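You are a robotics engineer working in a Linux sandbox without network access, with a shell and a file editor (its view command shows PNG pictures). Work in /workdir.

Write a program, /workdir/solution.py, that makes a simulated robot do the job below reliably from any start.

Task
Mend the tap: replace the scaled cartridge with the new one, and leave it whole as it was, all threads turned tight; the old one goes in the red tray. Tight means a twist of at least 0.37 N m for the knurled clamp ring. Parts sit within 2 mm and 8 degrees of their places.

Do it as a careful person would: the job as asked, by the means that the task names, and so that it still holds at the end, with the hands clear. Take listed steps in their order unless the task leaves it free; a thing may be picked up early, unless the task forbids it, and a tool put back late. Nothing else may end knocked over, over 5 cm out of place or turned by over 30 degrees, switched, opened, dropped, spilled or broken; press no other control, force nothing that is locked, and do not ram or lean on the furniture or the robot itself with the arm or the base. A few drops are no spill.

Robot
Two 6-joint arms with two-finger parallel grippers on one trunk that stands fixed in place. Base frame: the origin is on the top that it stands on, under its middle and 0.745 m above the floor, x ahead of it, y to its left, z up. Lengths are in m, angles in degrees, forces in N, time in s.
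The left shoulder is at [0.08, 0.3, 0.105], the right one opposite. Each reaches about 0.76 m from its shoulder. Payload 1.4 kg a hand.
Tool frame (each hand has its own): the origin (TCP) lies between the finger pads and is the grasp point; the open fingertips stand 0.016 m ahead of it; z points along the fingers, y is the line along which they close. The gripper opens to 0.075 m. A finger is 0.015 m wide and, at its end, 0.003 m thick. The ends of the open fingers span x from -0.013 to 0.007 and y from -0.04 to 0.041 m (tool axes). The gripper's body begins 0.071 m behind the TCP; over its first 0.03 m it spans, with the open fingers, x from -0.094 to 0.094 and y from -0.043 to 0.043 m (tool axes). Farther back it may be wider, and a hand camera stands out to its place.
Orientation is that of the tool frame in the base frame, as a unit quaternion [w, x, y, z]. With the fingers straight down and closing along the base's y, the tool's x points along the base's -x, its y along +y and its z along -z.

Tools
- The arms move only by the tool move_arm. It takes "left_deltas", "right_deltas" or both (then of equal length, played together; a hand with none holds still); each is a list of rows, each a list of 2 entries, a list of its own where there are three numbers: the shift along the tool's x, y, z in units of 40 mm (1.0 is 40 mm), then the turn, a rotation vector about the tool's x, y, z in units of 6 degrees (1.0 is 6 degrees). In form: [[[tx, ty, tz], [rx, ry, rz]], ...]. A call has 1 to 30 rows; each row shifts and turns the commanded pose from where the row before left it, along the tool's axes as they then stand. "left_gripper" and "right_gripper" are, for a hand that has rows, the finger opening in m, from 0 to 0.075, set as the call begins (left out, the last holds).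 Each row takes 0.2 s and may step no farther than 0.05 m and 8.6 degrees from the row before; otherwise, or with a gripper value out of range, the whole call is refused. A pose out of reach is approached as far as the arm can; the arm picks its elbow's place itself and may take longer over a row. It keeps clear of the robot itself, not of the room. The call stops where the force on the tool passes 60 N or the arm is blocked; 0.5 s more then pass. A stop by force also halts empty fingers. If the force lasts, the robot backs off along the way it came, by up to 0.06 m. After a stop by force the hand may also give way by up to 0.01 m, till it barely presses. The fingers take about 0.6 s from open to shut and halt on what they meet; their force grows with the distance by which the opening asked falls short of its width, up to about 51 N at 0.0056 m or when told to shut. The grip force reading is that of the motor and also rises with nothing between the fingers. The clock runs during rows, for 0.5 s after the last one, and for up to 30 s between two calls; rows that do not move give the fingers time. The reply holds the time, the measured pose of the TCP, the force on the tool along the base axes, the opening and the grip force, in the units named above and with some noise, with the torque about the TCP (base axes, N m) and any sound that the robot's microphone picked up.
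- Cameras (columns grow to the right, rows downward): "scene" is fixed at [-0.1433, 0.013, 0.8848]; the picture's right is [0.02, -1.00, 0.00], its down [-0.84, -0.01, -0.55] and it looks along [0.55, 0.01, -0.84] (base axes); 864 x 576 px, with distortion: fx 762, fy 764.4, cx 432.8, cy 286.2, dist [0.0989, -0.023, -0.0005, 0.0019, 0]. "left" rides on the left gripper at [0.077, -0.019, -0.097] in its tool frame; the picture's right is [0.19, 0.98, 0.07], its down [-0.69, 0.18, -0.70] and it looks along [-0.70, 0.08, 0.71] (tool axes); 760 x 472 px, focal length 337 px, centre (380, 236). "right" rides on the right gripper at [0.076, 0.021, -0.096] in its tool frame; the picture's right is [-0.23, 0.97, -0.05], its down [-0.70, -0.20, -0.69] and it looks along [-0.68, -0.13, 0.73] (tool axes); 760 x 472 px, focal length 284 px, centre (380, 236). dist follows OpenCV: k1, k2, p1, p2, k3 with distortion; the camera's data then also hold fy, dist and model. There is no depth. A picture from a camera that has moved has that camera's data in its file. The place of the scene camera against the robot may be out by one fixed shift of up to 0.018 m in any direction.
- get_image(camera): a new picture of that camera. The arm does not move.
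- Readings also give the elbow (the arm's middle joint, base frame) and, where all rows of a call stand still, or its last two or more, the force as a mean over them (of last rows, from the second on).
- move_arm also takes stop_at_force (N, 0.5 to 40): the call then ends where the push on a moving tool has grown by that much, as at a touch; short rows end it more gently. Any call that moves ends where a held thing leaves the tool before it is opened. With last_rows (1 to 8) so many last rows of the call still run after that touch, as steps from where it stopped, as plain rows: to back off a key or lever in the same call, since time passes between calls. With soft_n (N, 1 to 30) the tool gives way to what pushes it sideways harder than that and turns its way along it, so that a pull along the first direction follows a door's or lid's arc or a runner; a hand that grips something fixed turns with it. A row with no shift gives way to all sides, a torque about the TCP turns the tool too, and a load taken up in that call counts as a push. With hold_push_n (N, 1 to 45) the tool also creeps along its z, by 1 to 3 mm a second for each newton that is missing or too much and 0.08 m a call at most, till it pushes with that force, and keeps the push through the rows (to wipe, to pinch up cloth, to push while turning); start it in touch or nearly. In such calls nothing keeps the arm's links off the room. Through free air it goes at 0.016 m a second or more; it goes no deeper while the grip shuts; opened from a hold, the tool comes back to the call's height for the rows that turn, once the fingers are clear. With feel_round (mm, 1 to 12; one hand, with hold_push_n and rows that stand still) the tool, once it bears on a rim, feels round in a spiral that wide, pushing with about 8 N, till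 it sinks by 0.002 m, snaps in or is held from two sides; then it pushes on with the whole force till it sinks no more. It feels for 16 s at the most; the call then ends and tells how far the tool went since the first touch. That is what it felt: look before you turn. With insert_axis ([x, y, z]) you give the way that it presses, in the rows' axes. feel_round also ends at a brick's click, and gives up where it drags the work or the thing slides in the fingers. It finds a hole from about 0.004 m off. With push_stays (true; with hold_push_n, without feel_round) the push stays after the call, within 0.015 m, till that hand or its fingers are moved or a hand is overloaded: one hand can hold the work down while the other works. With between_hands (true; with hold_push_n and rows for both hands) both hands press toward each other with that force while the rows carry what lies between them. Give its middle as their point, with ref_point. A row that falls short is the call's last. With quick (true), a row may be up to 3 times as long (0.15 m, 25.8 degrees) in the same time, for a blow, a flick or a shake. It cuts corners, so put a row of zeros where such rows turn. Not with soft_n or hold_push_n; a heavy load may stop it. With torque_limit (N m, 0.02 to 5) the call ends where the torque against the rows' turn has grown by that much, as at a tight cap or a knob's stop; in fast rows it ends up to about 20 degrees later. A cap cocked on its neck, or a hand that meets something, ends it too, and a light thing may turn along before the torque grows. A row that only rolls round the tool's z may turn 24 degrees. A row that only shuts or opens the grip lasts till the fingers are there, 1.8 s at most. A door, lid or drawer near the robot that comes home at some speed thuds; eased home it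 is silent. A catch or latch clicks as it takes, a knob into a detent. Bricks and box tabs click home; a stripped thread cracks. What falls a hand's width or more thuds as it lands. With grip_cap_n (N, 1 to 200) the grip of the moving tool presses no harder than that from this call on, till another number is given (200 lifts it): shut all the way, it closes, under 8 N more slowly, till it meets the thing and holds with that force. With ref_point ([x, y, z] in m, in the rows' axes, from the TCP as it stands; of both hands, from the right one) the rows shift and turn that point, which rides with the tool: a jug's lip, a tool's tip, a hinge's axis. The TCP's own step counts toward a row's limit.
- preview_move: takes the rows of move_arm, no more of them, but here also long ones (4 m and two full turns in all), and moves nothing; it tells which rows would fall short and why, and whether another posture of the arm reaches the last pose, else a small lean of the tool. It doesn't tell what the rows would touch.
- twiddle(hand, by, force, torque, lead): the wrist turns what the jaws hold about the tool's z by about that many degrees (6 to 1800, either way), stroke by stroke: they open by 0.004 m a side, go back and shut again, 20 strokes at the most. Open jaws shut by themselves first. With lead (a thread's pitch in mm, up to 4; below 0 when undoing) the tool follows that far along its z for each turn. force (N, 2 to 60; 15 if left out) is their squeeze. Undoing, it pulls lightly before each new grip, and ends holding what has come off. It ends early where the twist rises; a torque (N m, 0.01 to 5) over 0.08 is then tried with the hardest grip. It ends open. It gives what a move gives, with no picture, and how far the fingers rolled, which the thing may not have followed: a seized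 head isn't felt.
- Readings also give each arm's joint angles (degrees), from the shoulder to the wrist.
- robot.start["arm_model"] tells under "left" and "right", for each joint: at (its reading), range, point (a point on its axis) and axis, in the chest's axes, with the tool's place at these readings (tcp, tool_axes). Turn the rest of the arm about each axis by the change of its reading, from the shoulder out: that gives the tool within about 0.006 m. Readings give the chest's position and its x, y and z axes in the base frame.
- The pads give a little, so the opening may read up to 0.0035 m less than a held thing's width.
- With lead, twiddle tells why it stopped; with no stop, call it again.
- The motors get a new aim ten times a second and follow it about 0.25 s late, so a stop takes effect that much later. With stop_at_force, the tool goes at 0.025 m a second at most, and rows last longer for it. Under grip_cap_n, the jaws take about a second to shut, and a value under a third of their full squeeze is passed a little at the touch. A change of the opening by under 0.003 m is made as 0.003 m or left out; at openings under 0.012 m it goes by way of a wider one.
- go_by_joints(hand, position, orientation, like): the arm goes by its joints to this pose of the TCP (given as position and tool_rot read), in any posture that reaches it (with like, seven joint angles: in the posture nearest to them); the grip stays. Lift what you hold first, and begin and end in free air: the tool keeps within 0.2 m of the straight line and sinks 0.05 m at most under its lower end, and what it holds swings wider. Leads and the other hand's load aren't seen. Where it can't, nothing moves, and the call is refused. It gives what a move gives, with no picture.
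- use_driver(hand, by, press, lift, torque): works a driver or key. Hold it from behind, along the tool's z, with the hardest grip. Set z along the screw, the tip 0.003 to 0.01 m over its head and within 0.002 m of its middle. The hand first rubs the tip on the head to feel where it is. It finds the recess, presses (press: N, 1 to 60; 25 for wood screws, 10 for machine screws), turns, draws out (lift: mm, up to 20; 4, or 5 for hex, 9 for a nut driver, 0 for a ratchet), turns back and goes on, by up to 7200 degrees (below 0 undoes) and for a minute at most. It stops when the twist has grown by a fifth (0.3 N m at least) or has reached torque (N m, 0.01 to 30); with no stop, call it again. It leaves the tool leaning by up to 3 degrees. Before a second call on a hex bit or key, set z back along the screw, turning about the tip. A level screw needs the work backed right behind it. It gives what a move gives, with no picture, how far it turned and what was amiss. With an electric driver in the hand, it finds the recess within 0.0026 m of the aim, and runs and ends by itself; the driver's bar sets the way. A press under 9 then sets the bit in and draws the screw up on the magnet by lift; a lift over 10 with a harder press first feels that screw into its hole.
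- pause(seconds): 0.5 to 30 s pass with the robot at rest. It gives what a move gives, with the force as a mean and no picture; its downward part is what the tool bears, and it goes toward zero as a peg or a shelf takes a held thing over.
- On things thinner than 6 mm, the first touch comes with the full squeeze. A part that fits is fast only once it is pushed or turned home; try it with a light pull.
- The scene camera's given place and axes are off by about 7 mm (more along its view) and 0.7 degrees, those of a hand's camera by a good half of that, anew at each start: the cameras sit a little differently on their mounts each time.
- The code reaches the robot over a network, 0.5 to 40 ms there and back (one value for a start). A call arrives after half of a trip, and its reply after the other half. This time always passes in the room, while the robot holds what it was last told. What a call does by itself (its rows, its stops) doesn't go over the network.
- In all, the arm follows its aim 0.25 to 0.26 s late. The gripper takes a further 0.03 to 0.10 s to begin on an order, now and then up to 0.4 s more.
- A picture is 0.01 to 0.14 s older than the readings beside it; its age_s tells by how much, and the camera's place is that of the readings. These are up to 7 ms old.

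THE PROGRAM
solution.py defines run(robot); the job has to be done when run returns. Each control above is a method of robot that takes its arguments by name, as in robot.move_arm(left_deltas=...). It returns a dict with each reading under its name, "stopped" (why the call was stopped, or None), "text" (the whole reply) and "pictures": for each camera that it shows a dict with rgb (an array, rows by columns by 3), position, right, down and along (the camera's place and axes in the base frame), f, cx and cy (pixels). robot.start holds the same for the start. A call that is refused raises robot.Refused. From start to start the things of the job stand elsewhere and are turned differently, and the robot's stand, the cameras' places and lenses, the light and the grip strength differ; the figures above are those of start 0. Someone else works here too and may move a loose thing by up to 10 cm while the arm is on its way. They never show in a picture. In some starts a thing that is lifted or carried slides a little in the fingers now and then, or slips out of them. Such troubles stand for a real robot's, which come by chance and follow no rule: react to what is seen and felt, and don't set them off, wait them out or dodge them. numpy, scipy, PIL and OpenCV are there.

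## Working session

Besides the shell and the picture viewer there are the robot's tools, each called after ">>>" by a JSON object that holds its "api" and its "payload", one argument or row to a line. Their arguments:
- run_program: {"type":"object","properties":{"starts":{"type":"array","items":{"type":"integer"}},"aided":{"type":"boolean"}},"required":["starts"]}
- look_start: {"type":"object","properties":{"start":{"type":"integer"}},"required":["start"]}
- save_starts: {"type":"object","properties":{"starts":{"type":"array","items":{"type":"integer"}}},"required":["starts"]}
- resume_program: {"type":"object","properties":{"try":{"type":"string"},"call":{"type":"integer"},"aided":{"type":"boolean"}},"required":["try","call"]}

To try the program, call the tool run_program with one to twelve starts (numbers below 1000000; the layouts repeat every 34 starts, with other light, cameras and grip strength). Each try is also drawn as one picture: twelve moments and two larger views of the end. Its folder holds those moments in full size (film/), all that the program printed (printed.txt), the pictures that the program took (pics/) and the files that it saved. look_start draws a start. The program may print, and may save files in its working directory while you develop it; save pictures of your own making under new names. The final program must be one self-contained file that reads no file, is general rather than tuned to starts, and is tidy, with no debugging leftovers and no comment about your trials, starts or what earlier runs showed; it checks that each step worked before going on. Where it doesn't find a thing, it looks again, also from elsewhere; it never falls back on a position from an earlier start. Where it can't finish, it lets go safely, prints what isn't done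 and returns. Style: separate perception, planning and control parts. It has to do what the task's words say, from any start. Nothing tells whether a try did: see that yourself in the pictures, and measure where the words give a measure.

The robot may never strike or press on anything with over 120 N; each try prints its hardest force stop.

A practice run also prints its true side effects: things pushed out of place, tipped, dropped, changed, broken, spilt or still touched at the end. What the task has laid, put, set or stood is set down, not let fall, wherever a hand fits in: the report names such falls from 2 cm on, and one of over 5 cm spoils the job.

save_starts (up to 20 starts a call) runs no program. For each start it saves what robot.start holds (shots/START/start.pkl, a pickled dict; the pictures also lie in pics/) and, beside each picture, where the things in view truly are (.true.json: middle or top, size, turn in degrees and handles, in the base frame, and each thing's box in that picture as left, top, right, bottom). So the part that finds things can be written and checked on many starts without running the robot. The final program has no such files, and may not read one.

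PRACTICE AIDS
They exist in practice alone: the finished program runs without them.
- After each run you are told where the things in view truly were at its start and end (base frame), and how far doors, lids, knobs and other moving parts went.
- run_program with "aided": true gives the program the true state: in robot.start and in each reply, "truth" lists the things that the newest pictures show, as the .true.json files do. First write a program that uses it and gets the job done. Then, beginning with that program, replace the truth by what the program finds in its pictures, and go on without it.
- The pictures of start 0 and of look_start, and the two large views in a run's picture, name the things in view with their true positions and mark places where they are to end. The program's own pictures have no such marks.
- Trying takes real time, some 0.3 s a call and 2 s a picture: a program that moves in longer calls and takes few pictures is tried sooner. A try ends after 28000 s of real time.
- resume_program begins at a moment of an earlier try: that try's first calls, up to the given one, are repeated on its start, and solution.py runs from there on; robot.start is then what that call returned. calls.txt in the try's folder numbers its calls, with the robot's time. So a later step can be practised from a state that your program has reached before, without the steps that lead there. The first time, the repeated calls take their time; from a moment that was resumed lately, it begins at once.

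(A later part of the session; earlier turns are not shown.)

```bash
cd /workdir && cat src/h_*.py src/i_*.py
```

```text
# ======================================================================================
# Planning: where to grip, to look and to put things down, and how to get there
# ======================================================================================

def raised(T, height):
    return shift(z=height) @ T


def drawn(T, height, back=0.0):
    """A tool pose drawn out of a grip: upward in the plane of the fingers, and back toward the camera's side."""
    T = np.array(T)
    upward = unit(UP - T[..., :3, 1] * T[..., 2, 1:2])
    T[..., :3, 3] += upward * height + np.cross(upward, T[..., :3, 1]) * back
    return T


def lookout(grip):
    """From where the hand's camera sees what is to be gripped: above it, and the farther back the more it leans."""
    return drawn(grip, 45 * MM, np.clip(-66 * grip[..., 2, :1], 0, 25) * MM)


def grid(half, step):
    """Points on a level square around the origin."""
    marks = np.arange(-round(half / step), round(half / step) + 1) * step
    return np.array([(x, y, 0) for x in marks for y in marks], float)


def shortfall(value, wanted):
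    """A cost that is one where the value is zero, and zero where it is as great as wanted."""
    return np.maximum(1 - value / wanted, 0) ** 2


class Unreachable(Trouble):
    """The arm cannot take a pose that is needed."""


def cheapest(options, costs, purpose):
    best = int(np.argmin(costs))
    if not np.isfinite(costs[best]):
        raise Unreachable("no reachable pose to " + purpose)
    return options[best]


class Planner:
    LEAN = 22 * DEG  # the usual lean of the tool, at which the wedge of a finger points straight down
    TURNED = 2.0  # what it costs to put a round part back turned otherwise than it was

    def __init__(self, world):
        self.world = world

    def gap(self, points, ignore=()):
        """How far points are from the things that no hand holds."""
        gaps = np.min([MAST.distance(points), *(FOOTPLATE.distance(points - h.chain.foot) for h in self.world.hands)], 0)
        for thing in self.world.things:
            if self.world.known(thing) and thing not in ignore and thing.parent not in self.world.hands:
                for solid in thing.model.bulk:
                    gaps = np.minimum(gaps, solid.distance(apply(inverse(thing.place @ solid.frame), points)))
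        return gaps

    def clearance(self, hand, joints, opening=None, ignore=(), travelling=False):
        """How near an arm comes to anything in each posture. In travel its load and fingertips count in full."""
        held = self.world.held_by(hand)
        load = apply(held.pose, held.model.hull) if held and travelling else np.zeros((0, 3))
        middles, radii = hand.balls(joints, opening, load=load)
        trunk, wrist = len(hand.bulk.trunk), hand.bulk.first_of_hand - 2

        def between(first, first_radii, second, second_radii):
            return (length(first[:, :, None] - second[:, None]) - first_radii[:, None] - second_radii).min((1, 2))

        other_middles, other_radii = next(other for other in self.world.hands if other is not hand).balls()
        as_read = hand.balls(joints - hand.offsets, opening, load=load)[0]
        above = middles[..., 2] - radii - self.world.table.position[2] - Tray.FLOOR
        return np.min([(self.gap(middles[:, trunk:], ignore) - radii[trunk:]).min(1),
                       above[:, trunk:][:, travelling | (radii[trunk:] > 5 * MM)].min(1),
                       between(middles[:, trunk:], radii[trunk:], other_middles[None], other_radii) - 12 * MM,
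                       2 * (between(as_read[:, :trunk], radii[:trunk], as_read[:, wrist:], radii[wrist:]) - 11 * MM)], 0)

    def is_hemmed_in(self, hand):
        return self.clearance(hand, hand.joints[None], travelling=True)[0] < 15 * MM

    def cost(self, hand, targets, opening=None, ignore=()):
        """How awkward each tool pose is; infinite where it cannot be taken."""
        joints, short = hand.readings_for(targets)
        margin = np.minimum(hand.chain.margin(joints), (joints[:, 2] - hand.chain.low[2]) / 3 - 3 * DEG)
        costs = np.full(len(joints), np.inf)
        fine = np.flatnonzero((short < 0.3 * MM) & (margin > 2 * DEG))
        if len(fine):
            clearance = self.clearance(hand, joints[fine], opening, ignore)
            costs[fine] = (2 * shortfall(margin[fine], 10 * DEG) + 0.2 * joints[fine, 5] ** 2
                           + sum(3 * shortfall(length(joints[fine] - bad), 50 * DEG) for bad in hand.troubled)
                           + np.where(clearance > 2 * MM, 4 * shortfall(clearance, 25 * MM), np.inf))
        return costs.reshape(np.shape(targets)[:-2])

    def route(self, hand, target, opening=None):
        """Joint readings along a clear way to a tool pose."""
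        (goal,), (short,) = hand.readings_for(target)
        if short > 1 * MM or hand.chain.margin(goal) < 0:
            raise Unreachable("a pose is out of reach")

        def detour(joints, height, inward):
            T = hand.chain.forward(joints)
            away = (T[:3, 3] - hand.chain.foot) * [1, 1, 0]
            T = pose(UP * height + unit(away) * np.clip(0.27 - length(away), -inward, inward)) @ T
            return hand.chain.solve(T, joints, 2 * DEG, 0.03)[0][0] if height or inward else joints

        def rated(corners):
            way = np.vstack([np.linspace(a, b, int(np.abs(b - a).max() / (4 * DEG)) + 2)
                             for a, b in zip(corners, corners[1:])])
            gone = np.r_[0, np.cumsum(np.abs(np.diff(way, axis=0)) @ [0.3, 0.2, 0.2, 0.1, 0.1, 0.08])]
            clearance = self.clearance(hand, way, opening, travelling=True)
            wanted = np.min([clearance[0] + 0.15 * gone, clearance[-1] + 0.15 * (gone[-1] - gone), 0 * gone + 0.028], 0)
            return np.max(wanted - clearance), gone[-1], way

        heights = (0, 0.04, 0.09, 0.15)
        ways = [rated([hand.joints, goal])]
        for first, last, inward in sorted(itertools.product(heights, heights, (0, 0.1)), key=sum)[1:]:
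            if ways[-1][0] < 4 * MM:
                break
            ways.append(rated([hand.joints, detour(hand.joints, first, inward), detour(goal, last, inward), goal]))
        return min(ways, key=lambda way: max(way[0], 4 * MM) + 0.01 * way[1])[2]

    def rest(self, hand, outward=20 * DEG):
        """A raised pose, turned away from the other arm."""
        direction = outward * np.sign(hand.chain.foot[1])
        return pose(hand.chain.foot) @ turn(z=direction) @ shift(0.25, 0, 0.2) @ leaning(0, self.LEAN)

    def viewpoint(self, hand, point, distance, leans=(0, 12, 24), ignore=(), rate=lambda rays: 0.0):
        """A tool pose whose camera sees a point past the fingertips. rate gives a cost for each line of sight."""
        ray = np.array([-np.sin(22 * DEG), 0, np.cos(22 * DEG)])
        choices = np.array(list(itertools.product(range(0, 360, 15), leans, (1, 0.8, 1.4)))) * [DEG, DEG, 1]
        options = np.array([pose(point) @ leaning(angle, lean) @ pose(-hand.camera.pose[:3, 3] - share * distance * ray)
                            for angle, lean, share in choices])
        rays = options[:, :3, :3] @ ray
        sights = point - rays[:, None] * np.linspace(0.03, distance, 10)[:, None]
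        blocked = np.clip(1 - self.gap(sights, ignore).min(1) / 0.02, 0, 2)
        costs = self.cost(hand, options, OPEN) + 3 * blocked + rate(rays) + 20 * (choices[:, 2] - 1) ** 2
        return cheapest(options, costs, "look from")

    def close_up(self, hand, thing, earlier):
        """A viewpoint near a thing, unlike the earlier lines of sight. A round part shows best along its axis."""
        def rate(rays):
            return (sum(6 * np.exp(-6 * length(rays - ray) ** 2) for ray in earlier)
                    + (not thing.model.period) * 8 * shortfall(np.abs(rays @ thing.place[:3, 2]), 0.8))

        ignore = self.on_tap() if thing in self.on_tap() else [thing]
        return self.viewpoint(hand, thing.middle, 0.14 + 2.5 * thing.model.size, (0, 12, 24, 36), ignore, rate)

    def hold(self, hand):
        """Where the shut fingers press on the tap's plate, rolled so that the hand stays low."""
        tap = self.world.tap
        outward = bearing(tap.position - hand.chain.foot)
        other = bearing(tap.position - self.world.left.chain.foot)
        choices = np.array(list(itertools.product(range(-40, 41, 10), (46, 52), (90, -90)))) * DEG
        options = [pose(tap.position + UP * PLATE_TOP) @ turn(z=outward + aside) @ shift(-41 * MM) @ leaning(0, lean)
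                   @ turn(z=roll) @ inverse(FINGERTIP) for aside, lean, roll in choices]
        costs = self.cost(hand, [T @ shift(z=-25 * MM) for T in options], 0.0)
        costs += self.cost(hand, options, 0.0, self.world.members(tap)) + 2 * np.cos(outward + choices[:, 0] - other)
        return cheapest(options, costs + 3 * choices[:, 0] ** 2 - 4 * choices[:, 1] - 0.3 * choices[:, 2], "hold the tap")

    def on_tap(self):
        return [thing for thing in self.world.things if self.world.tap in (thing, thing.parent)]

    def cost_on_tap(self, part, grips):
        """What it costs the left hand to slide a part on or off the tap with each of the grips."""
        seated = self.world.tap.place @ shift(z=part.model.seat) @ np.array(grips)
        costs = sum(self.cost(self.world.left, shift(z=height) @ seated, part.model.width + 0.02, self.on_tap())
                    for height in (0, part.model.lift + 15 * MM))
        return np.where((seated[..., 2, 0] < -0.15) & (seated[..., 2, 2] < -0.7), costs, np.inf)

    def cost_to_pick(self, hand, part, grips, width=None):
        targets = part.place @ np.array(grips)
        ignore = self.on_tap() if part.parent is self.world.tap else [part]
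        return (self.cost(hand, targets, min((width or part.model.width) + 0.02, OPEN), ignore)
                + 0.5 * self.cost(hand, lookout(targets), OPEN, ignore))

    def grips(self, part):
        """The grips of a part by lean and direction, as they are taken and as they end up, and a cost for each."""
        model, leans = part.model, np.array([-26, -14, -2, 6, 14, 22, 30, 39]) * DEG
        taken, final = (np.array([[model.grip(direction, lean) for direction in directions] for lean in leans])
                        for directions in (model.directions, model.squared(model.directions)))
        askew = np.abs(model.directions - model.squared(model.directions))
        return taken, final, 6 * (leans[:, None] - self.LEAN) ** 2 + askew * (200 if part.seated else 12)

    def can_pick(self, hand, part):
        """Whether a part stands so that the hand can take it by its proper grip."""
        return tilt(part.place) < 14 * DEG and np.isfinite(self.cost_to_pick(hand, part, self.grips(part)[0])).any()

    def makeshift(self, hand, part):
        """A grip for a part that lies anyhow, with which it can best be turned upright: its cost, pose and width."""
        options, level = [(np.inf, None, None)], np.array([np.sin(6 * DEG), 0, np.cos(6 * DEG)])
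        for (grips, width), depth in itertools.product(part.model.makeshift, np.array([8, 5, 2, 0]) * MM):
            tools = part.place @ grips @ shift(z=depth)
            corners = np.array([(x, y, 14, 1 / MM) for x in (-4, 7) for y in np.array([-1, 1]) * (width / MM / 2 + 13)])
            above = (tools @ corners.T * MM)[:, 2].min(1) - self.world.floor(part.middle)
            grips = (grips @ shift(z=depth))[(tools[:, 2, 2] < -0.6) & (above > 3.5 * MM)]
            if len(grips):
                askew, tilted = (part.place @ grips)[:, 2, 1], np.arccos(np.clip(-grips[:, 2, :3] @ level, -1, 1))
                costs = (self.cost_to_pick(hand, part, grips, width) + 12 * askew ** 2 - 200 * depth
                         + 9 * np.maximum(tilted - 32 * DEG, 0))
                options.append((costs.min(), grips[costs.argmin()], width))
        return min(options, key=lambda option: option[0])

    def grip_anyhow(self, hand, part):
        """Like the next two, this gives the tool's pose in the part's frame, and the width if the grip is makeshift."""
        cost, grip, width = self.makeshift(hand, part)
        return cheapest([(grip, width)], [cost], "grip the " + part.name)

    def grip_to_remove(self, hand, part):
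        grips, _, costs = self.grips(part)
        costs = costs + self.cost_to_pick(hand, part, grips)
        if part.parent is self.world.tap:
            costs += self.cost_on_tap(part, grips)
        return cheapest(grips.reshape(-1, 4, 4), costs.ravel(), "grip the " + part.name), None

    def grip_to_fit(self, hand, part):
        """A grip for a standing part, if possible one with which it can go on the tap."""
        grips, final, costs = self.grips(part)
        later = self.cost_on_tap(part, final)
        if not part.model.period:
            later = np.minimum(later, later.min(1, keepdims=True) + self.TURNED)
        costs = costs + np.minimum(later, 10) + self.cost_to_pick(hand, part, grips)
        return cheapest(grips.reshape(-1, 4, 4), costs.ravel(), "grip the " + part.name), None

    def fitting_turn(self, part):
        """By how much a held part is best turned against the tap, or None if it cannot go on as it is held."""
        angles = np.zeros(1) if part.model.period else part.model.directions
        costs = self.cost_on_tap(part, [turn(z=angle) @ inverse(part.pose) for angle in angles])
        costs += self.TURNED * (angles != 0)
        fits = np.isfinite(costs.min()) and part.parent is self.world.left and not part.makeshift
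        return angles[np.argmin(costs)] if fits else None

    def stroke(self, longest=170 * DEG):
        """The lean, and the lowest and highest direction, between which the left hand can turn the ring."""
        ring, hand, step = self.world.ring, self.world.left, 5 * DEG
        ahead = bearing(-apply(inverse(self.world.tap.place), hand.chain.foot))
        angles = ahead + np.arange(-19, 20) * step
        options = []
        for lean in (16 * DEG, self.LEAN, 28 * DEG):
            grips = np.array([ring.model.grip(angle, lean) for angle in angles])
            costs = self.cost(hand, self.world.tap.place @ shift(z=ring.model.seat + 10 * MM) @ grips, OPEN,
                              self.on_tap())
            for first, last in itertools.combinations(range(len(angles)), 2):
                if 5 <= last - first <= round(longest / step):
                    options.append((costs[first:last + 1].max() - 0.12 * (last - first) + abs(lean - 18 * DEG),
                                    lean, angles[first], angles[last]))
        return cheapest(options, [option[0] for option in options], "turn the ring")[1:]

    def crowding(self, part, points, rim=0.0):
        """What it costs that sets of a part's points come near other things, or near the wall of a tray."""
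        room = self.gap(points, [part]).min(1) - rim
        elbow_room = self.gap(points, [part, self.world.grey_tray, self.world.red_tray]).min(1) - rim
        return np.where(room > 7 * MM, 2 * shortfall(room, 25 * MM) + 4 * shortfall(elbow_room, 70 * MM), np.inf)

    def attitudes(self, part):
        """How a held part may be put down, best first: upright, so that it rights itself, or on its side."""
        axis = np.array(part.model.roll_axis or part.pose[1, :3] * [1, 1, 0], float)
        axis = unit(axis) * (1 if np.cross(UP, part.pose[2, :3]) @ axis > 0 else -1)
        angles = [*np.arange(0, part.model.righting + DEG, 10 * DEG), *np.arange(90, 126, 7) * DEG]
        return [turn(*axis * angle) for angle in angles[:None if part.makeshift else 1]]

    def spots(self, hand, part, positions, position_costs):
        """Poses of a held part at the given positions, and what each costs."""
        positions, hull, grip = np.c_[positions[:, :2], self.world.floor(positions)], part.model.hull, inverse(part.pose)
        position_costs = position_costs + self.crowding(part, positions[:, None] + [UP * 5 * MM, UP * 60 * MM],
                                                        length(hull[hull[:, 2] < 5 * MM, :2]).max())
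        chosen, result = np.argsort(position_costs)[:80:3 if part.makeshift else 1], []
        for attitude in self.attitudes(part):
            lift = raised(attitude, -part.model.lowest(attitude))
            places = np.array([pose(position) @ turn(z=angle) @ lift
                               for position in positions[chosen] for angle in np.arange(18) * 20 * DEG])
            costs = (np.repeat(position_costs[chosen], 18) + 5 * tilt(attitude)
                     + self.cost(hand, places @ grip, min(part.width + 0.025, OPEN), [part]))
            best = np.argsort(costs)[:300]
            places, costs = places[best], costs[best]
            costs += self.crowding(part, np.array([apply(T, hull) for T in places]))
            costs += 0.3 * sum(self.cost(hand, above, OPEN, [part])
                               for above in (raised(places @ grip, 45 * MM), lookout(places @ grip)))
            result.append((places, costs))
        return map(np.concatenate, zip(*result))

    def tray_spot(self, hand, part, holding_joints):
        """Where in the red tray to stand a held part, clear of the arm that holds the tap; None if out of reach."""
        tray, (middles, radii) = self.world.red_tray, self.world.right.balls(holding_joints, 0.0)
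        positions = apply(tray.place, grid(33 * MM, 11 * MM))
        room = (length(positions[:, None] + UP * part.model.tips - middles) - radii).min(1)
        places, costs = self.spots(hand, part, positions, 10 * length(positions - tray.position) + 9 * shortfall(room, 0.06))
        return places[np.argmin(costs)] if np.isfinite(costs.min()) else None

    def parking(self, hand, part, taker):
        """Where to stand a held part until a hand takes it again: between the things, where there is surely table."""
        world, tray, foot = self.world, self.world.grey_tray, taker.chain.foot
        corners = np.vstack([apply(tray.place, grid(1, 1) * [*tray.model.half, 0]),
                             apply(world.tap.place, grid(55 * MM, 55 * MM)), world.left.chain.foot, np.zeros(3)])
        sides, positions = ConvexHull(corners[:, :2]).equations, apply(tray.place, grid(0.48, 16 * MM))
        positions = positions[(positions[:, :2] @ sides[:, :2].T + sides[:, 2]).max(1) < 0]
        costs = sum(7 * np.log(length((positions - user.chain.foot)[:, :2]) / 0.29) ** 2 for user in (hand, taker))
        places, costs = self.spots(hand, part, positions, costs + (world.inside(tray, positions) < 0))
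        as_on_tap = heading(world.tap.place) - bearing(world.tap.position - foot) + bearing(places[:, :3, 3] - foot)
        costs -= (1.5 if part.model.period else 0.5) * np.cos(bearing(places[:, :3, 0]) - as_on_tap)
        return cheapest(places, costs, "put the " + part.name + " down")


# ======================================================================================
# Control of one arm, whose joints are springs with friction
# ======================================================================================

FAST, NEAR, SLOW, CREEP = (0.042, 8.2 * DEG), (0.016, 6 * DEG), (0.004, 2 * DEG), (0.001, 1 * DEG)


class Stopped(Trouble):
    """A move ended before its last row."""


class Dropped(Trouble):
    """What the hand held has left it."""

    def __init__(self, thing):
        super().__init__("the " + thing.name + " slipped out of the fingers")
        self.thing = thing


class Arm:
    """Moves an arm along joint readings. A pace is the longest shift and turn of one row."""
    STIFFNESS = np.array([80.0, 80.0, 80.0, 10.0, 10.0, 10.0])
    FRICTION = np.array([0.1, 0.24, 0.27, 0.22, 0.1, 0.15]) * DEG

    def __init__(self, robot, world, hand, both):
        self.robot, self.world, self.hand, self.side, self.chain = robot, world, hand, hand.side, hand.chain
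        self.aim, self.sag, self.way = hand.joints, np.zeros(6), np.zeros(6)
        self.reply, self.both, self.heard = robot.start, both, ""

    def take(self, reply):
        for arm in self.both:
            arm.reply = reply
            arm.hand.read(reply)
            arm.heard += "".join(line for line in reply["text"].splitlines() if line.startswith("heard"))

    def holds(self, part):
        return abs(self.hand.opening - part.width) < 3.5 * MM and self.reply[self.side + "_finger_force"] > 3

    def regain(self):
        """After a stop it is not known what the arm is told, so it is told to stay where it is."""
        self.aim = self.hand.joints
        try:
            self.take(self.robot.go_by_joints(hand=self.side, position=list(self.reply[self.side + "_position"]),
                                              orientation=list(self.reply[self.side + "_tool_rot"]),
                                              like=list(self.reply[self.side + "_joint angles"])))
        except self.robot.Refused:
            pass

    def send(self, aims, opening=None, **options):
        """Plays one row to each aim."""
        poses = self.chain.forward(np.vstack([self.aim, aims]))
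        rows = [[(step[:3] / 0.04).tolist(), (step[3:] / (6 * DEG)).tolist()]
                for step in np.round(as_six(inverse(poses[:-1]) @ poses[1:]), 9)]
        if opening is not None:
            options[self.side + "_gripper"] = float(np.clip(opening, 0, OPEN))
        for first in range(0, len(rows), 30):
            self.take(self.robot.move_arm(**{self.side + "_deltas": rows[first:first + 30]}, **options))
            self.aim = aims[:first + 30][-1]
            problem = self.reply["stopped"] or ("out of reach" in self.reply["text"] and "a pose was out of reach")
            for arm in self.both if problem else ():
                arm.regain()
            for held in filter(None, map(self.world.held_by, self.world.hands)):
                if held.parent.opening < max(held.width - 7 * MM, 0.3 * held.width):
                    held.lose()
                    raise Dropped(held)
            if problem:
                raise Stopped(str(problem))

    def follow(self, way, lead, pace, **options):
        """Goes along joint readings, with an aim that leads them by so much at the end."""
        way = np.vstack([self.hand.joints, way])

        def rows_needed(joints):
            poses = self.chain.forward(joints)
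            steps = as_six(inverse(poses[:-1]) @ poses[1:])
            return np.r_[0, np.cumsum(np.maximum(length(steps[:, :3]) / pace[0], length(steps[:, 3:]) / pace[1]) + 1e-9)]

        share = rows_needed(way)[:, None] / rows_needed(way)[-1]
        aims = np.clip(way + (1 - share) * (self.aim - way[0]) + share * lead,
                       self.chain.low + 0.3 * DEG, self.chain.high - 0.3 * DEG)
        aims[0] = self.aim
        gone = rows_needed(aims)
        speeds = np.ones(1) if gone[-1] < 0.6 else np.r_[0.7, np.ones(int(np.ceil(max(gone[-1] - 1.1, 0)))), 0.45]
        marks = np.cumsum(speeds) / speeds.sum() * gone[-1]
        self.send(np.array([np.interp(marks, gone, column) for column in aims.T]).T, **options)

    def through(self, targets):
        """The joint readings for a run of true tool poses."""
        joints, short = self.hand.readings_for(targets, self.hand.joints)
        if short.max() > 1 * MM or self.chain.margin(joints[-1]) < -1 * DEG:
            raise Unreachable("a pose is out of reach")
        return joints

    def line(self, *targets):
        """The joint readings along straight lines from where the tool is through the targets."""
        return self.through([blend(A, B, share) for A, B in zip((self.hand.place, *targets), targets)
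                             for share in np.linspace(0.1, 1, 10)])

    def lead_for(self, way):
        """By how much the aim has to lead so that friction stops each joint at the end of the way."""
        gaps = way[-1] - np.vstack([self.hand.joints, way])
        for joint, column in enumerate(gaps.T):
            clear = column[np.abs(column) > min(0.5 * DEG, np.abs(column).max() * 0.9)]
            if len(clear) and abs(clear[-1]) > 0.04 * DEG:
                self.way[joint] = np.sign(clear[-1])
        return self.sag + self.way * self.FRICTION

    def move(self, way, pace, **options):
        """Moves through free air, and learns from where the arm comes to rest."""
        self.follow(way, self.lead_for(way), pace, **options)
        self.sag = np.clip(self.sag + 0.3 * np.clip(way[-1] - self.hand.joints, -0.5 * DEG, 0.5 * DEG), -DEG, DEG)

    def slide(self, target, pace=NEAR, **options):
        self.move(self.line(target), pace, **options)

    def toward(self, target, **options):
        """Goes straight toward a pose, as far as the arm reaches."""
        targets = [blend(self.hand.place, target, share) for share in np.linspace(0.1, 1, 10)]
        joints, short = self.hand.readings_for(targets, self.hand.joints)
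        within = (short < 1 * MM) & (self.chain.margin(joints) > -1 * DEG)
        self.move(np.vstack([self.hand.joints, joints[within]]), NEAR, **options)

    def rise(self, height):
        self.toward(raised(self.hand.place, height))

    def back_off(self):
        """Leaves what the open fingers are round, for a place from which the camera sees it."""
        target = lookout(self.hand.place)
        self.toward(drawn(self.hand.place, 22 * MM))
        self.toward(target, opening=OPEN)

    def is_over(self, target, tolerance):
        return length((target[:3, 3] - self.hand.position)[:2]) < tolerance

    def settle(self, target, tolerance, tries=2):
        """Corrects the hand's place until it is within the tolerance sideways, and twice that in height."""
        for _ in range(tries):
            if length((target[:3, 3] - self.hand.position) * [1, 1, 0.5]) < tolerance:
                return
            self.slide(target)

    def bear(self, way, force=(0, 0, 0), pace=NEAR, twist=0.0, **options):
        """Goes along joint readings and ends up with a force at the fingertips and a twist about the vertical."""
        tool, slopes = self.chain.slopes(way[-1] + self.hand.offsets)
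        wrench = np.r_[force, np.cross(tool[:3, :3] @ FINGERTIP[:3, 3], force) + twist * UP]
        self.follow(way, self.lead_for(way) + wrench @ slopes / self.STIFFNESS, pace, **options)

    def wind(self, way, limit, force=(0, 0, 0)):
        """Turns along joint readings until the twist has grown by the limit. Tells whether it did."""
        try:
            self.bear(way, force, FAST, torque_limit=limit)
        except Stopped:
            return True
        return False

    def twist(self):
        """The torque about the vertical that the hand puts on what it holds."""
        return -self.reply[self.side + "_wrist_torque"][2]

    def relax(self):
        self.follow([self.hand.joints], self.sag, FAST)

    def fingers(self, opening, force=200):
        self.send([self.aim], opening, grip_cap_n=force)

    def release(self, part):
        """Opens the fingers round a part, after taking off any strain that would make the hand spring away."""
        if np.abs(self.aim - self.hand.joints - self.sag).max() > 0.5 * DEG:
            self.relax()
        self.fingers(part.width + 0.02)

    def touch_down(self, target, deepest=20 * MM):
        """Lowers the hand to a pose, and on below it, until something stops it. Tells whether something did."""
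        for depth in np.arange(4 * MM, deepest, 4 * MM):
            self.bear(self.line(raised(target, -depth)), pace=SLOW)
            if self.hand.position[2] > target[2, 3] - depth + 2.5 * MM:
                return True
        return False
```

```bash
cd /workdir && cat src/f_*.py src/g_*.py
```

```text
# ======================================================================================
# Perception, part 2: what is believed about the things, the cameras and the arms
# ======================================================================================

class Estimate:
    """A pose, and how its error (a nudge in its own frame) follows from the errors of the filter's numbers."""

    def __init__(self, T, slopes):
        self.pose, self.slopes = T, slopes

    def __matmul__(self, other):
        return Estimate(self.pose @ other.pose, adjoint(inverse(other.pose)) @ self.slopes + other.slopes)

    def inverse(self):
        return Estimate(inverse(self.pose), -adjoint(self.pose) @ self.slopes)


class Filter:
    """One Kalman filter over the errors of all frames."""

    def __init__(self):
        self.frames, self.covariance = [], np.zeros((0, 0))

    def add(self, frame, covariance):
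        slots = slice(len(self.covariance), len(self.covariance) + len(covariance))
        self.covariance = np.pad(self.covariance, (0, len(covariance)))
        self.covariance[slots, slots] = covariance
        self.frames.append(frame)
        return slots

    def spread(self, estimate):
        return estimate.slopes @ self.covariance @ estimate.slopes.T

    def update(self, estimate, prior, mean, covariance):
        """Takes in a fit of an estimate's nudge that started from the given prior."""
        gain = self.covariance @ estimate.slopes.T @ np.linalg.inv(prior)
        self.covariance = self.covariance - gain @ (prior - covariance) @ gain.T
        self.covariance = (self.covariance + self.covariance.T) / 2
        for frame in self.frames:
            frame.correct((gain @ mean)[frame.slots])


class Frame:
    """An uncertain pose in a parent frame."""

    def __init__(self, filter_, parent, T, covariance):
        self.filter, self.parent, self.pose = filter_, parent, T
        self.slots = filter_.add(self, covariance)

    def own_slopes(self):
        return np.eye(6)

    def estimate(self):
        slopes = np.zeros((6, len(self.filter.covariance)))
        slopes[:, self.slots] = self.own_slopes()
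        own = Estimate(self.pose, slopes)
        return self.parent.estimate() @ own if self.parent else own

    def seen_from(self, other):
        return other.estimate().inverse() @ self.estimate()

    @property
    def place(self):
        """The pose in the base frame."""
        return self.parent.place @ self.pose if self.parent else self.pose

    @property
    def position(self):
        return self.place[:3, 3]

    def within(self, other):
        return inverse(other.place) @ self.place

    def correct(self, change):
        self.pose = self.pose @ nudge(change)

    def loosen(self, covariance):
        self.filter.covariance[self.slots, self.slots] += covariance

    def attach(self, parent, T, covariance, inherited=(0, 0, 0, 0, 0, 0)):
        """Puts the frame at T in a new parent; the marked parts of its error stay what they were."""
        change = np.eye(len(self.filter.covariance))
        change[self.slots] = self.seen_from(parent).slopes * np.array(inherited)[:, None]
        self.filter.covariance = change @ self.filter.covariance @ change.T
        self.parent, self.pose = parent, T
        self.loosen(covariance)


class Hand(Frame):
    """Where a tool truly is. Each joint is off its reading by a steady offset and by play that changes."""
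    OFFSET, PLAY = 1.8 * DEG, 0.35 * DEG

    def __init__(self, filter_, start, side):
        super().__init__(filter_, None, None, np.diag(np.repeat([self.OFFSET, self.PLAY], 6) ** 2))
        self.side, self.chain, self.errors = side, Chain(start, side), np.zeros(12)
        self.joints, self.troubled = self.chain.home, []  # troubled: postures in which something went wrong
        self.read(start)
        mount = inverse(self.chain.forward(self.joints)) @ Picture(start["pictures"][side]).given
        self.camera, self.given_mount = Frame(filter_, self, mount, doubt((2.5, 2.5, 4), 0.35)), mount
        self.bulk = Bulk(self.chain, mount[:3, 3])

    @property
    def offsets(self):
        return self.errors[:6] + self.errors[6:]

    def read(self, reply):
        w, x, y, z = reply[self.side + "_tool_rot"]
        self.opening = reply[self.side + "_gripper_width"]
        self.note(pose(reply[self.side + "_position"], Rotation.from_quat([x, y, z, w]).as_matrix()),
                  np.array(reply[self.side + "_joint angles"])[self.chain.used] * DEG)

    def note(self, tool, angles):
        """Takes in a new reading of the tool's pose. The farther a joint has gone, the less is known of its play."""
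        joints = self.chain.solve(tool, angles, -10 * DEG)[0][0]
        travel = np.abs(joints - self.joints)
        keep = np.ones(len(self.filter.covariance))
        keep[self.slots][6:] = np.exp(-np.minimum(travel / (10 * DEG), 0.03) - travel / (25 * DEG)
                                      - travel.max() / (80 * DEG))
        self.filter.covariance *= np.outer(keep, keep)
        self.filter.covariance += np.diag((1 - keep ** 2) * self.PLAY ** 2)
        self.joints = joints
        self.correct(self.errors * (keep[self.slots] - 1))

    def strain(self):
        """Notes that a great load has come or gone, under which the joints give unread."""
        self.loosen(np.diag(np.repeat([0, 1 * DEG], 6) ** 2))

    def correct(self, change):
        self.errors = self.errors + change
        self.pose = self.chain.forward(self.joints + self.offsets)

    def own_slopes(self):
        slopes = np.kron(np.eye(2), self.pose[:3, :3].T) @ self.chain.slopes(self.joints + self.offsets)[1]
        return np.c_[slopes, slopes]

    def readings_for(self, targets, near=None):
        """The joint readings at which the tool is truly at each target, and by how far it falls short."""
        joints, short = self.chain.solve(targets, near, -6 * DEG)
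        return joints - self.offsets, short

    def balls(self, joints=None, opening=None, **load):
        joints = self.joints if joints is None else joints
        return self.bulk.balls(joints + self.offsets, self.opening if opening is None else opening, **load)


class Thing(Frame):
    """A thing of the job. It has no parent while it is not known where it is."""

    def __init__(self, filter_, model):
        super().__init__(filter_, None, np.eye(4), doubt(1, 1))
        self.model, self.name, self.seated = model, model.name, False
        self.makeshift = None  # the width at which it is gripped, if that is not by its proper grip

    @property
    def width(self):
        return self.makeshift or self.model.width

    @property
    def middle(self):
        return apply(self.place, self.model.middle)

    def attach(self, *arguments, **options):
        super().attach(*arguments, **options)
        self.seated = False

    def lose(self):
        self.parent, self.pose, self.seated = None, self.place, False


class World:
    """All frames that the job needs."""

    def __init__(self, start):
        self.filter = Filter()
        self.table = Frame(self.filter, None, np.eye(4), doubt((0, 0, 7), 0))
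        self.hands = self.left, self.right = [Hand(self.filter, start, side) for side in ("left", "right")]
        scene = Frame(self.filter, None, Picture(start["pictures"]["scene"]).given, doubt((9, 9, 14), 0.6))
        self.cameras = {"scene": scene, "left": self.left.camera, "right": self.right.camera}
        self.things = [Thing(self.filter, model) for model in (
            TAP, GREY_TRAY, RED_TRAY, OLD_CARTRIDGE, NEW_CARTRIDGE, RING, DOME, LEVER, LEAFLET)]
        (self.tap, self.grey_tray, self.red_tray, self.old, self.new, self.ring, self.dome, self.lever,
         self.leaflet) = self.things
        for part in (self.old, self.ring, self.dome, self.lever):
            self.seat(part)

    def seat(self, part):
        part.attach(self.tap, shift(z=part.model.seat), doubt(0.1, 0.1))
        part.seated = True

    def hold(self, hand, part, T):
        """Notes that a part is in the fingers, which fix it best along the line on which they close."""
        part.attach(hand, T, doubt((0.8, 0.15, 1), (0.4, 1.2, 0.4), inverse(T)) + doubt(0, (0, 0, 1.5)))

    def known(self, frame):
        return frame in (self.table, *self.hands) or (frame is not None and self.known(frame.parent))

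    def held_by(self, hand):
        return next((thing for thing in self.things if thing.parent is hand), None)

    def members(self, thing):
        """A thing and the parts that are seated in it."""
        return [thing] + [part for part in self.things if part.seated and part.parent is thing]

    def inside(self, tray, positions):
        """How far positions lie within the outline of a tray."""
        return (tray.model.half - np.abs(apply(inverse(tray.place), positions)[..., :2])).min(-1)

    def floor(self, positions):
        """The height of what a thing would stand on at each position."""
        height = np.zeros(np.shape(positions)[:-1])
        for tray in filter(self.known, (self.grey_tray, self.red_tray)):
            height = np.where(self.inside(tray, positions) > 0, Tray.FLOOR, height)
        if self.known(self.tap):
            beside_plate = TAP.solids[0].beyond(apply(inverse(self.tap.place), positions))[..., :2].max(-1)
            height = np.where(beside_plate < 0, PLATE_TOP, height)
        return height + self.table.position[2]

    def resting(self, part, place):
        """A pose, raised or lowered until the part rests on what is under it."""
        return shift(z=self.floor(place[:3, 3]) - part.model.lowest(place)) @ place

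    def is_on_tap(self, position):
        x, y, z = apply(inverse(self.tap.place), position)
        return self.known(self.tap) and np.hypot(x, y) < 0.02 and z > 0.07

    def stand(self, thing, place, covariance, **options):
        """Notes that a thing rests on the table or in a tray, at a pose in the base frame."""
        thing.attach(self.table, inverse(self.table.place) @ place, covariance, **options)


# ======================================================================================
# Perception, part 3: following and finding things in one picture
# ======================================================================================

class View:
    """One picture, read with the help of what is believed, and adding to it."""
    ENOUGH_POINTS, SURE = 40, 0.29

    def __init__(self, world, name, data):
        self.world, self.camera, self.picture, self.confirmed = world, world.cameras[name], Picture(data), set()
        hand = self.camera.parent
        if hand:
            hand.note(self.picture.given @ inverse(hand.given_mount), hand.joints)

    def shape(self, thing):
        """The solids of a thing and of its seated parts, with their poses in its frame."""
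        return [(solid, member.within(thing)) for member in self.world.members(thing) for solid in member.model.solids]

    def others(self, thing):
        """The solids of everything else that is known, with their poses in the camera frame."""
        from_base, members = inverse(self.camera.place), self.world.members(thing)
        solids = [(solid, from_base @ other.place) for other in self.world.things
                  if other not in members and self.world.known(other) for solid in other.model.bulk]
        for hand in self.world.hands:
            solids += [(solid, from_base @ hand.place) for solid in hand_solids(hand.opening)]
            balls = list(zip(*hand.balls()))
            balls = balls[:len(hand.bulk.trunk)] if hand.camera is self.camera else balls
            solids += [(Ball(middle, radius), from_base) for middle, radius in balls if radius > 10 * MM]
        return solids

    def screens(self, thing, T, spare=0.05):
        """The solids that may hide a thing which is at T in the camera frame."""
        def cone(solid, place):
            middle = apply(place @ solid.frame, solid.centre)
            return unit(middle), np.arcsin(min(solid.radius / length(middle), 1))

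        rays, widths = map(np.array, zip(*(cone(solid, T @ own) for solid, own in self.shape(thing))))
        return [screen for screen, (ray, width) in ((screen, cone(*screen)) for screen in self.others(thing))
                if (np.arccos(np.clip(rays @ ray, -1, 1)) < widths + width + spare).any()]

    def scene(self, thing, T):
        shape, screens = self.shape(thing), self.screens(thing, T)
        return Scene(self.picture, lambda numbers: [(solid, T @ nudge(numbers) @ own) for solid, own in shape], screens)

    def prior(self, thing, seen):
        """The doubt about where a thing is seen, with what the model and the lens may be off by."""
        distance, roughness = length(seen.pose[:3, 3]) / MM, thing.model.roughness
        along_ray = swing(UP, inverse(seen.pose)[:3, 3])
        return self.world.filter.spread(seen) + doubt(np.array([0.0007, 0.0007, 0.004]) * distance * roughness,
                                                      (0.15 + 0.1 * distance / (thing.model.size / MM + 30)) * roughness,
                                                      along_ray)

    def check_mount(self):
        """Finds how a hand's camera sits, from the fingers in its picture."""
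        seen = self.camera.parent.seen_from(self.camera)
        solids, prior = hand_solids(self.camera.parent.opening, 1.0), self.world.filter.spread(seen) + doubt(0.15, 0.1)
        fit = best_fit(Scene(self.picture, lambda numbers: [(s, seen.pose @ nudge(numbers)) for s in solids]), prior)
        if fit.support > 0.25:
            self.world.filter.update(seen, prior, fit.numbers, fit.covariance)

    def upset(self, thing):
        """How a thing may have been moved unseen: by a slide in the fingers, or by a push on the table."""
        if thing.parent in self.world.hands:
            return doubt((3, 0.3, 4), (1, 7, 1.5), inverse(thing.pose))
        if thing.parent is self.world.tap:
            return doubt((1, 1, 4), 3)
        return doubt((9, 9, 2), (1, 1, 7), pose(matrix=thing.place[:3, :3].T))

    def follow(self, thing, needed=0.28):
        """Refines a thing's pose. Tells whether it is there, or None if too little of it would show."""
        seen = thing.seen_from(self.camera)
        scene, prior, upset = self.scene(thing, seen.pose), self.prior(thing, seen), self.upset(thing)
        if len(scene.outline(np.zeros(6)).index) < self.ENOUGH_POINTS:
            return None
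        fit, moved = best_fit(scene, prior, 2), best_fit(scene, prior + upset)
        was_moved = moved.merit > 1.15 * fit.merit + 4 and moved.support > 1.1 * fit.support
        if was_moved:
            fit, prior = moved, prior + upset
        if fit.support < needed:
            return False
        if was_moved:
            thing.loosen(upset)
        self.world.filter.update(seen, prior, fit.numbers, fit.covariance)
        self.confirmed.add(thing)
        return True

    def unexplained(self, thing):
        """The same view, without the arms and without the edges of the known things other than this one."""
        from_base, view = inverse(self.camera.place), copy.copy(self)
        balls = [(apply(T, solid.centre), solid.radius + 6 * MM) for solid, T in self.others(thing)
                 if isinstance(solid, Ball)]
        for other in filter(self.world.known, self.world.things):
            if other not in self.world.members(thing):
                outline = Outline(self.picture, [(solid, from_base @ other.place) for solid in other.model.solids])
                balls += [(point, min(1 + other.model.roughness, 5.5) * MM) for point in outline.points]
        view.picture = self.picture.without(*map(np.array, zip(*balls)))
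        return view

    def hints(self, thing, clue, near, radius, dismissed, count=4):
        """Positions on the table where the picture has a patch like the clue that no known thing explains."""
        (colour, size, middle), cell = clue, 4 * MM
        x, y = np.meshgrid(np.arange(0.0, 0.72, cell), np.arange(-0.5, 0.76, cell), indexing="ij")
        grid = np.dstack([x, y, 0 * x + self.world.table.position[2]])
        distance = length((grid - near)[..., :2])
        if isinstance(thing.model, Part):
            grid[..., 2] = self.world.floor(grid)
        points = apply(inverse(self.camera.place), grid + UP * middle[2])
        pixels = self.picture.project(points)
        shown = self.picture.shows(pixels) & (points[..., 2] > 0.03) & (distance < radius + size + 0.1)
        if isinstance(thing.model, Part):
            height = self.camera.position[2] - grid[shown][:, 2:] - 2 * MM
            shown[shown] = ~hidden(points[shown] * height / (height - middle[2] + 2 * MM), self.others(thing))
            shown = ndimage.binary_erosion(shown)
        if colour:
            value = tint(self.picture.sample(pixels), colour)
        else:
            value = length(self.picture.sample(pixels, self.picture.field(None, 1.5)))

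        def blurred(image, radius):
            return cv2.GaussianBlur((image * shown).astype(np.float32), (0, 0), radius / cell)

        around = blurred(value, size + 0.04) / (blurred(1.0, size + 0.04) + 1e-3)
        contrast = blurred(value - around, 0.55 * size) / np.sqrt(blurred(1.0, 0.55 * size) + 0.05)
        peaks = (contrast == ndimage.maximum_filter(contrast, int(1.5 * size / cell) + 3)) & (contrast > 0.015)
        peaks &= np.all([distance < radius, *(length((grid - spot)[..., :2]) > 1.2 * size for spot in dismissed),
                         *(FOOTPLATE.distance(grid - hand.chain.foot) > 0.5 * size for hand in self.world.hands)], 0)
        return list(grid[peaks][np.argsort(-(contrast * np.exp(-2 * (distance / radius) ** 2))[peaks])[:count]])

    def scan(self, thing, clue, hint, attitudes):
        """For each attitude, the pose around a hint at which the thing's outline lies best on edges, with its score."""
        (_, size, middle), from_base, eye = clue, inverse(self.camera.place), self.camera.position
        ray, span = hint + UP * middle[2] - eye, 0.7 * size + 8 * MM
        pixel = length(ray) / self.picture.focal[0]
        steps = np.linspace(-span, span, int(np.clip(span / pixel / 1.4, 7, 25)))
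        blur = max(2.0, round((steps[1] - steps[0]) / pixel * 0.7))
        moves = np.array([(x, y, 0) for x in steps for y in steps])
        shape, screens, found = self.shape(thing), self.screens(thing, from_base @ pose(hint)), []
        for attitude in attitudes:
            place = attitude @ pose(-middle)
            place = pose(eye + ray * (hint[2] - thing.model.lowest(place) - eye[2]) / ray[2]) @ place
            outline = Outline(self.picture, [(solid, from_base @ place @ own) for solid, own in shape], screens)
            chosen = np.arange(len(outline.index))[::len(outline.index) // 130 + 1]
            if len(outline.index) >= self.ENOUGH_POINTS:
                points = outline.points[chosen] + (moves @ from_base[:3, :3].T)[:, None]
                scores = outline.all_round(outline.rough_scores(self.picture.project(points), chosen, blur) * blur, chosen)
                found.append((scores.max() * len(chosen) / (len(chosen) + 20), pose(moves[scores.argmax()]) @ place))
        return sorted(found, key=lambda item: -item[0])

    def judge(self, thing, guess):
        """Fits a thing around a guess. Gives how sure that find is, and its pose in the base frame."""
        standing = tilt(guess) < DEG and not self.world.is_on_tap(guess[:3, 3])
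        self.world.stand(thing, guess, doubt((4, 4, 1.5), (0.3, 0.3, 6)) if standing else doubt(6, 10))
        seen = thing.seen_from(self.camera)
        near_ray = doubt((4, 4, 40), 20, swing(UP, inverse(seen.pose)[:3, 3]))
        scene = self.scene(thing, seen.pose)
        fit = best_fit(scene, inverse(inverse(self.prior(thing, seen)) + inverse(near_ray)), 2)
        whole = sum(len(rows) for rows in edge_rows(scene.solids(fit.numbers))) * 0.25
        sureness = fit.all_round * min(1, fit.count / whole) ** 0.5
        if standing:
            return sureness, guess @ turn(z=fit.numbers[5])
        return 0.93 * sureness, guess @ nudge(fit.numbers)

    def search(self, thing, near, radius, dismissed=(), upright=False):
        """Looks for a thing around a position, or with no radius right there. Gives the surest find."""
        model, world, before = thing.model, self.world, thing.place
        if radius > 2 * model.size:
            leads = [(clue, hint) for clue in model.clues for hint in self.hints(thing, clue, near, radius, dismissed)]
        else:
            steps, height = {-0.6 * radius, 0, 0.6 * radius}, world.table.position[2]
            if isinstance(model, Part):
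                height = model.lowest(before) if world.is_on_tap(before[:3, 3]) else world.floor(near)
            leads = [(model.clues[0], np.array([near[0] + x, near[1] + y, height])) for x in steps for y in steps]
        if isinstance(model, Part) and not upright and length((world.tap.position - near)[:2]) < radius:
            leads += [(model.clues[0], world.tap.position + UP * (model.seat + 0.7 * model.travel))
                      for _ in range(not any(map(world.is_on_tap, dismissed)))]
        finds = [(0.0, before)]
        for level, each, most in ((True, 2, 7), (False, 6, 10))[:2 - upright]:
            attitudes = [attitude for attitude in model.attitudes() if (tilt(attitude) < DEG) == level]
            guesses = [guess for lead in leads for guess in self.scan(thing, *lead, attitudes)[:each]]
            finds += [self.judge(thing, guess) for _, guess in sorted(guesses, key=lambda item: -item[0])[:most]]
        thing.parent, thing.pose = None, before
        return max(finds, key=lambda find: find[0])

    def spot(self, thing, near, radius, **options):
        """Searches for a thing, notes where it is, and tells whether it was found."""
        world = self.world
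        for other in world.things:
            if other.parent is world.table and other is not thing and other not in self.confirmed:
                self.follow(other)
        sureness, place = self.unexplained(thing).search(thing, near, radius, **options)
        if sureness < self.SURE:
            return False
        if world.is_on_tap(place[:3, 3]):
            thing.attach(world.tap, inverse(world.tap.place) @ place, doubt(5, 5))
        else:
            world.stand(thing, place, doubt(8, 6) if tilt(place) > DEG else doubt((20, 20, 0.7), (0.2, 0.2, 6)))
        if not self.follow(thing):
            thing.lose()
        return world.known(thing)

    def key_scores(self, part, headings):
        """How well the picture bears out each heading of a standing cartridge, by its stem and its lug."""
        T = part.within(self.camera)
        body, *marks = part.model.solids
        screens, scores = self.screens(part, T) + [(body, T)], []
        for angle in headings - heading(part.place):
            outline = Outline(self.picture, [(solid, T @ turn(z=angle)) for solid in marks], screens)
            if not len(outline.index):
                return np.zeros(len(headings))
            outline.search(3)
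            agreement = np.minimum((outline.score * np.exp(-0.5 * (outline.found / 1.3) ** 2)).max(1), 1)
            scores.append(np.sum(agreement - 0.25))
        return np.array(scores)
```

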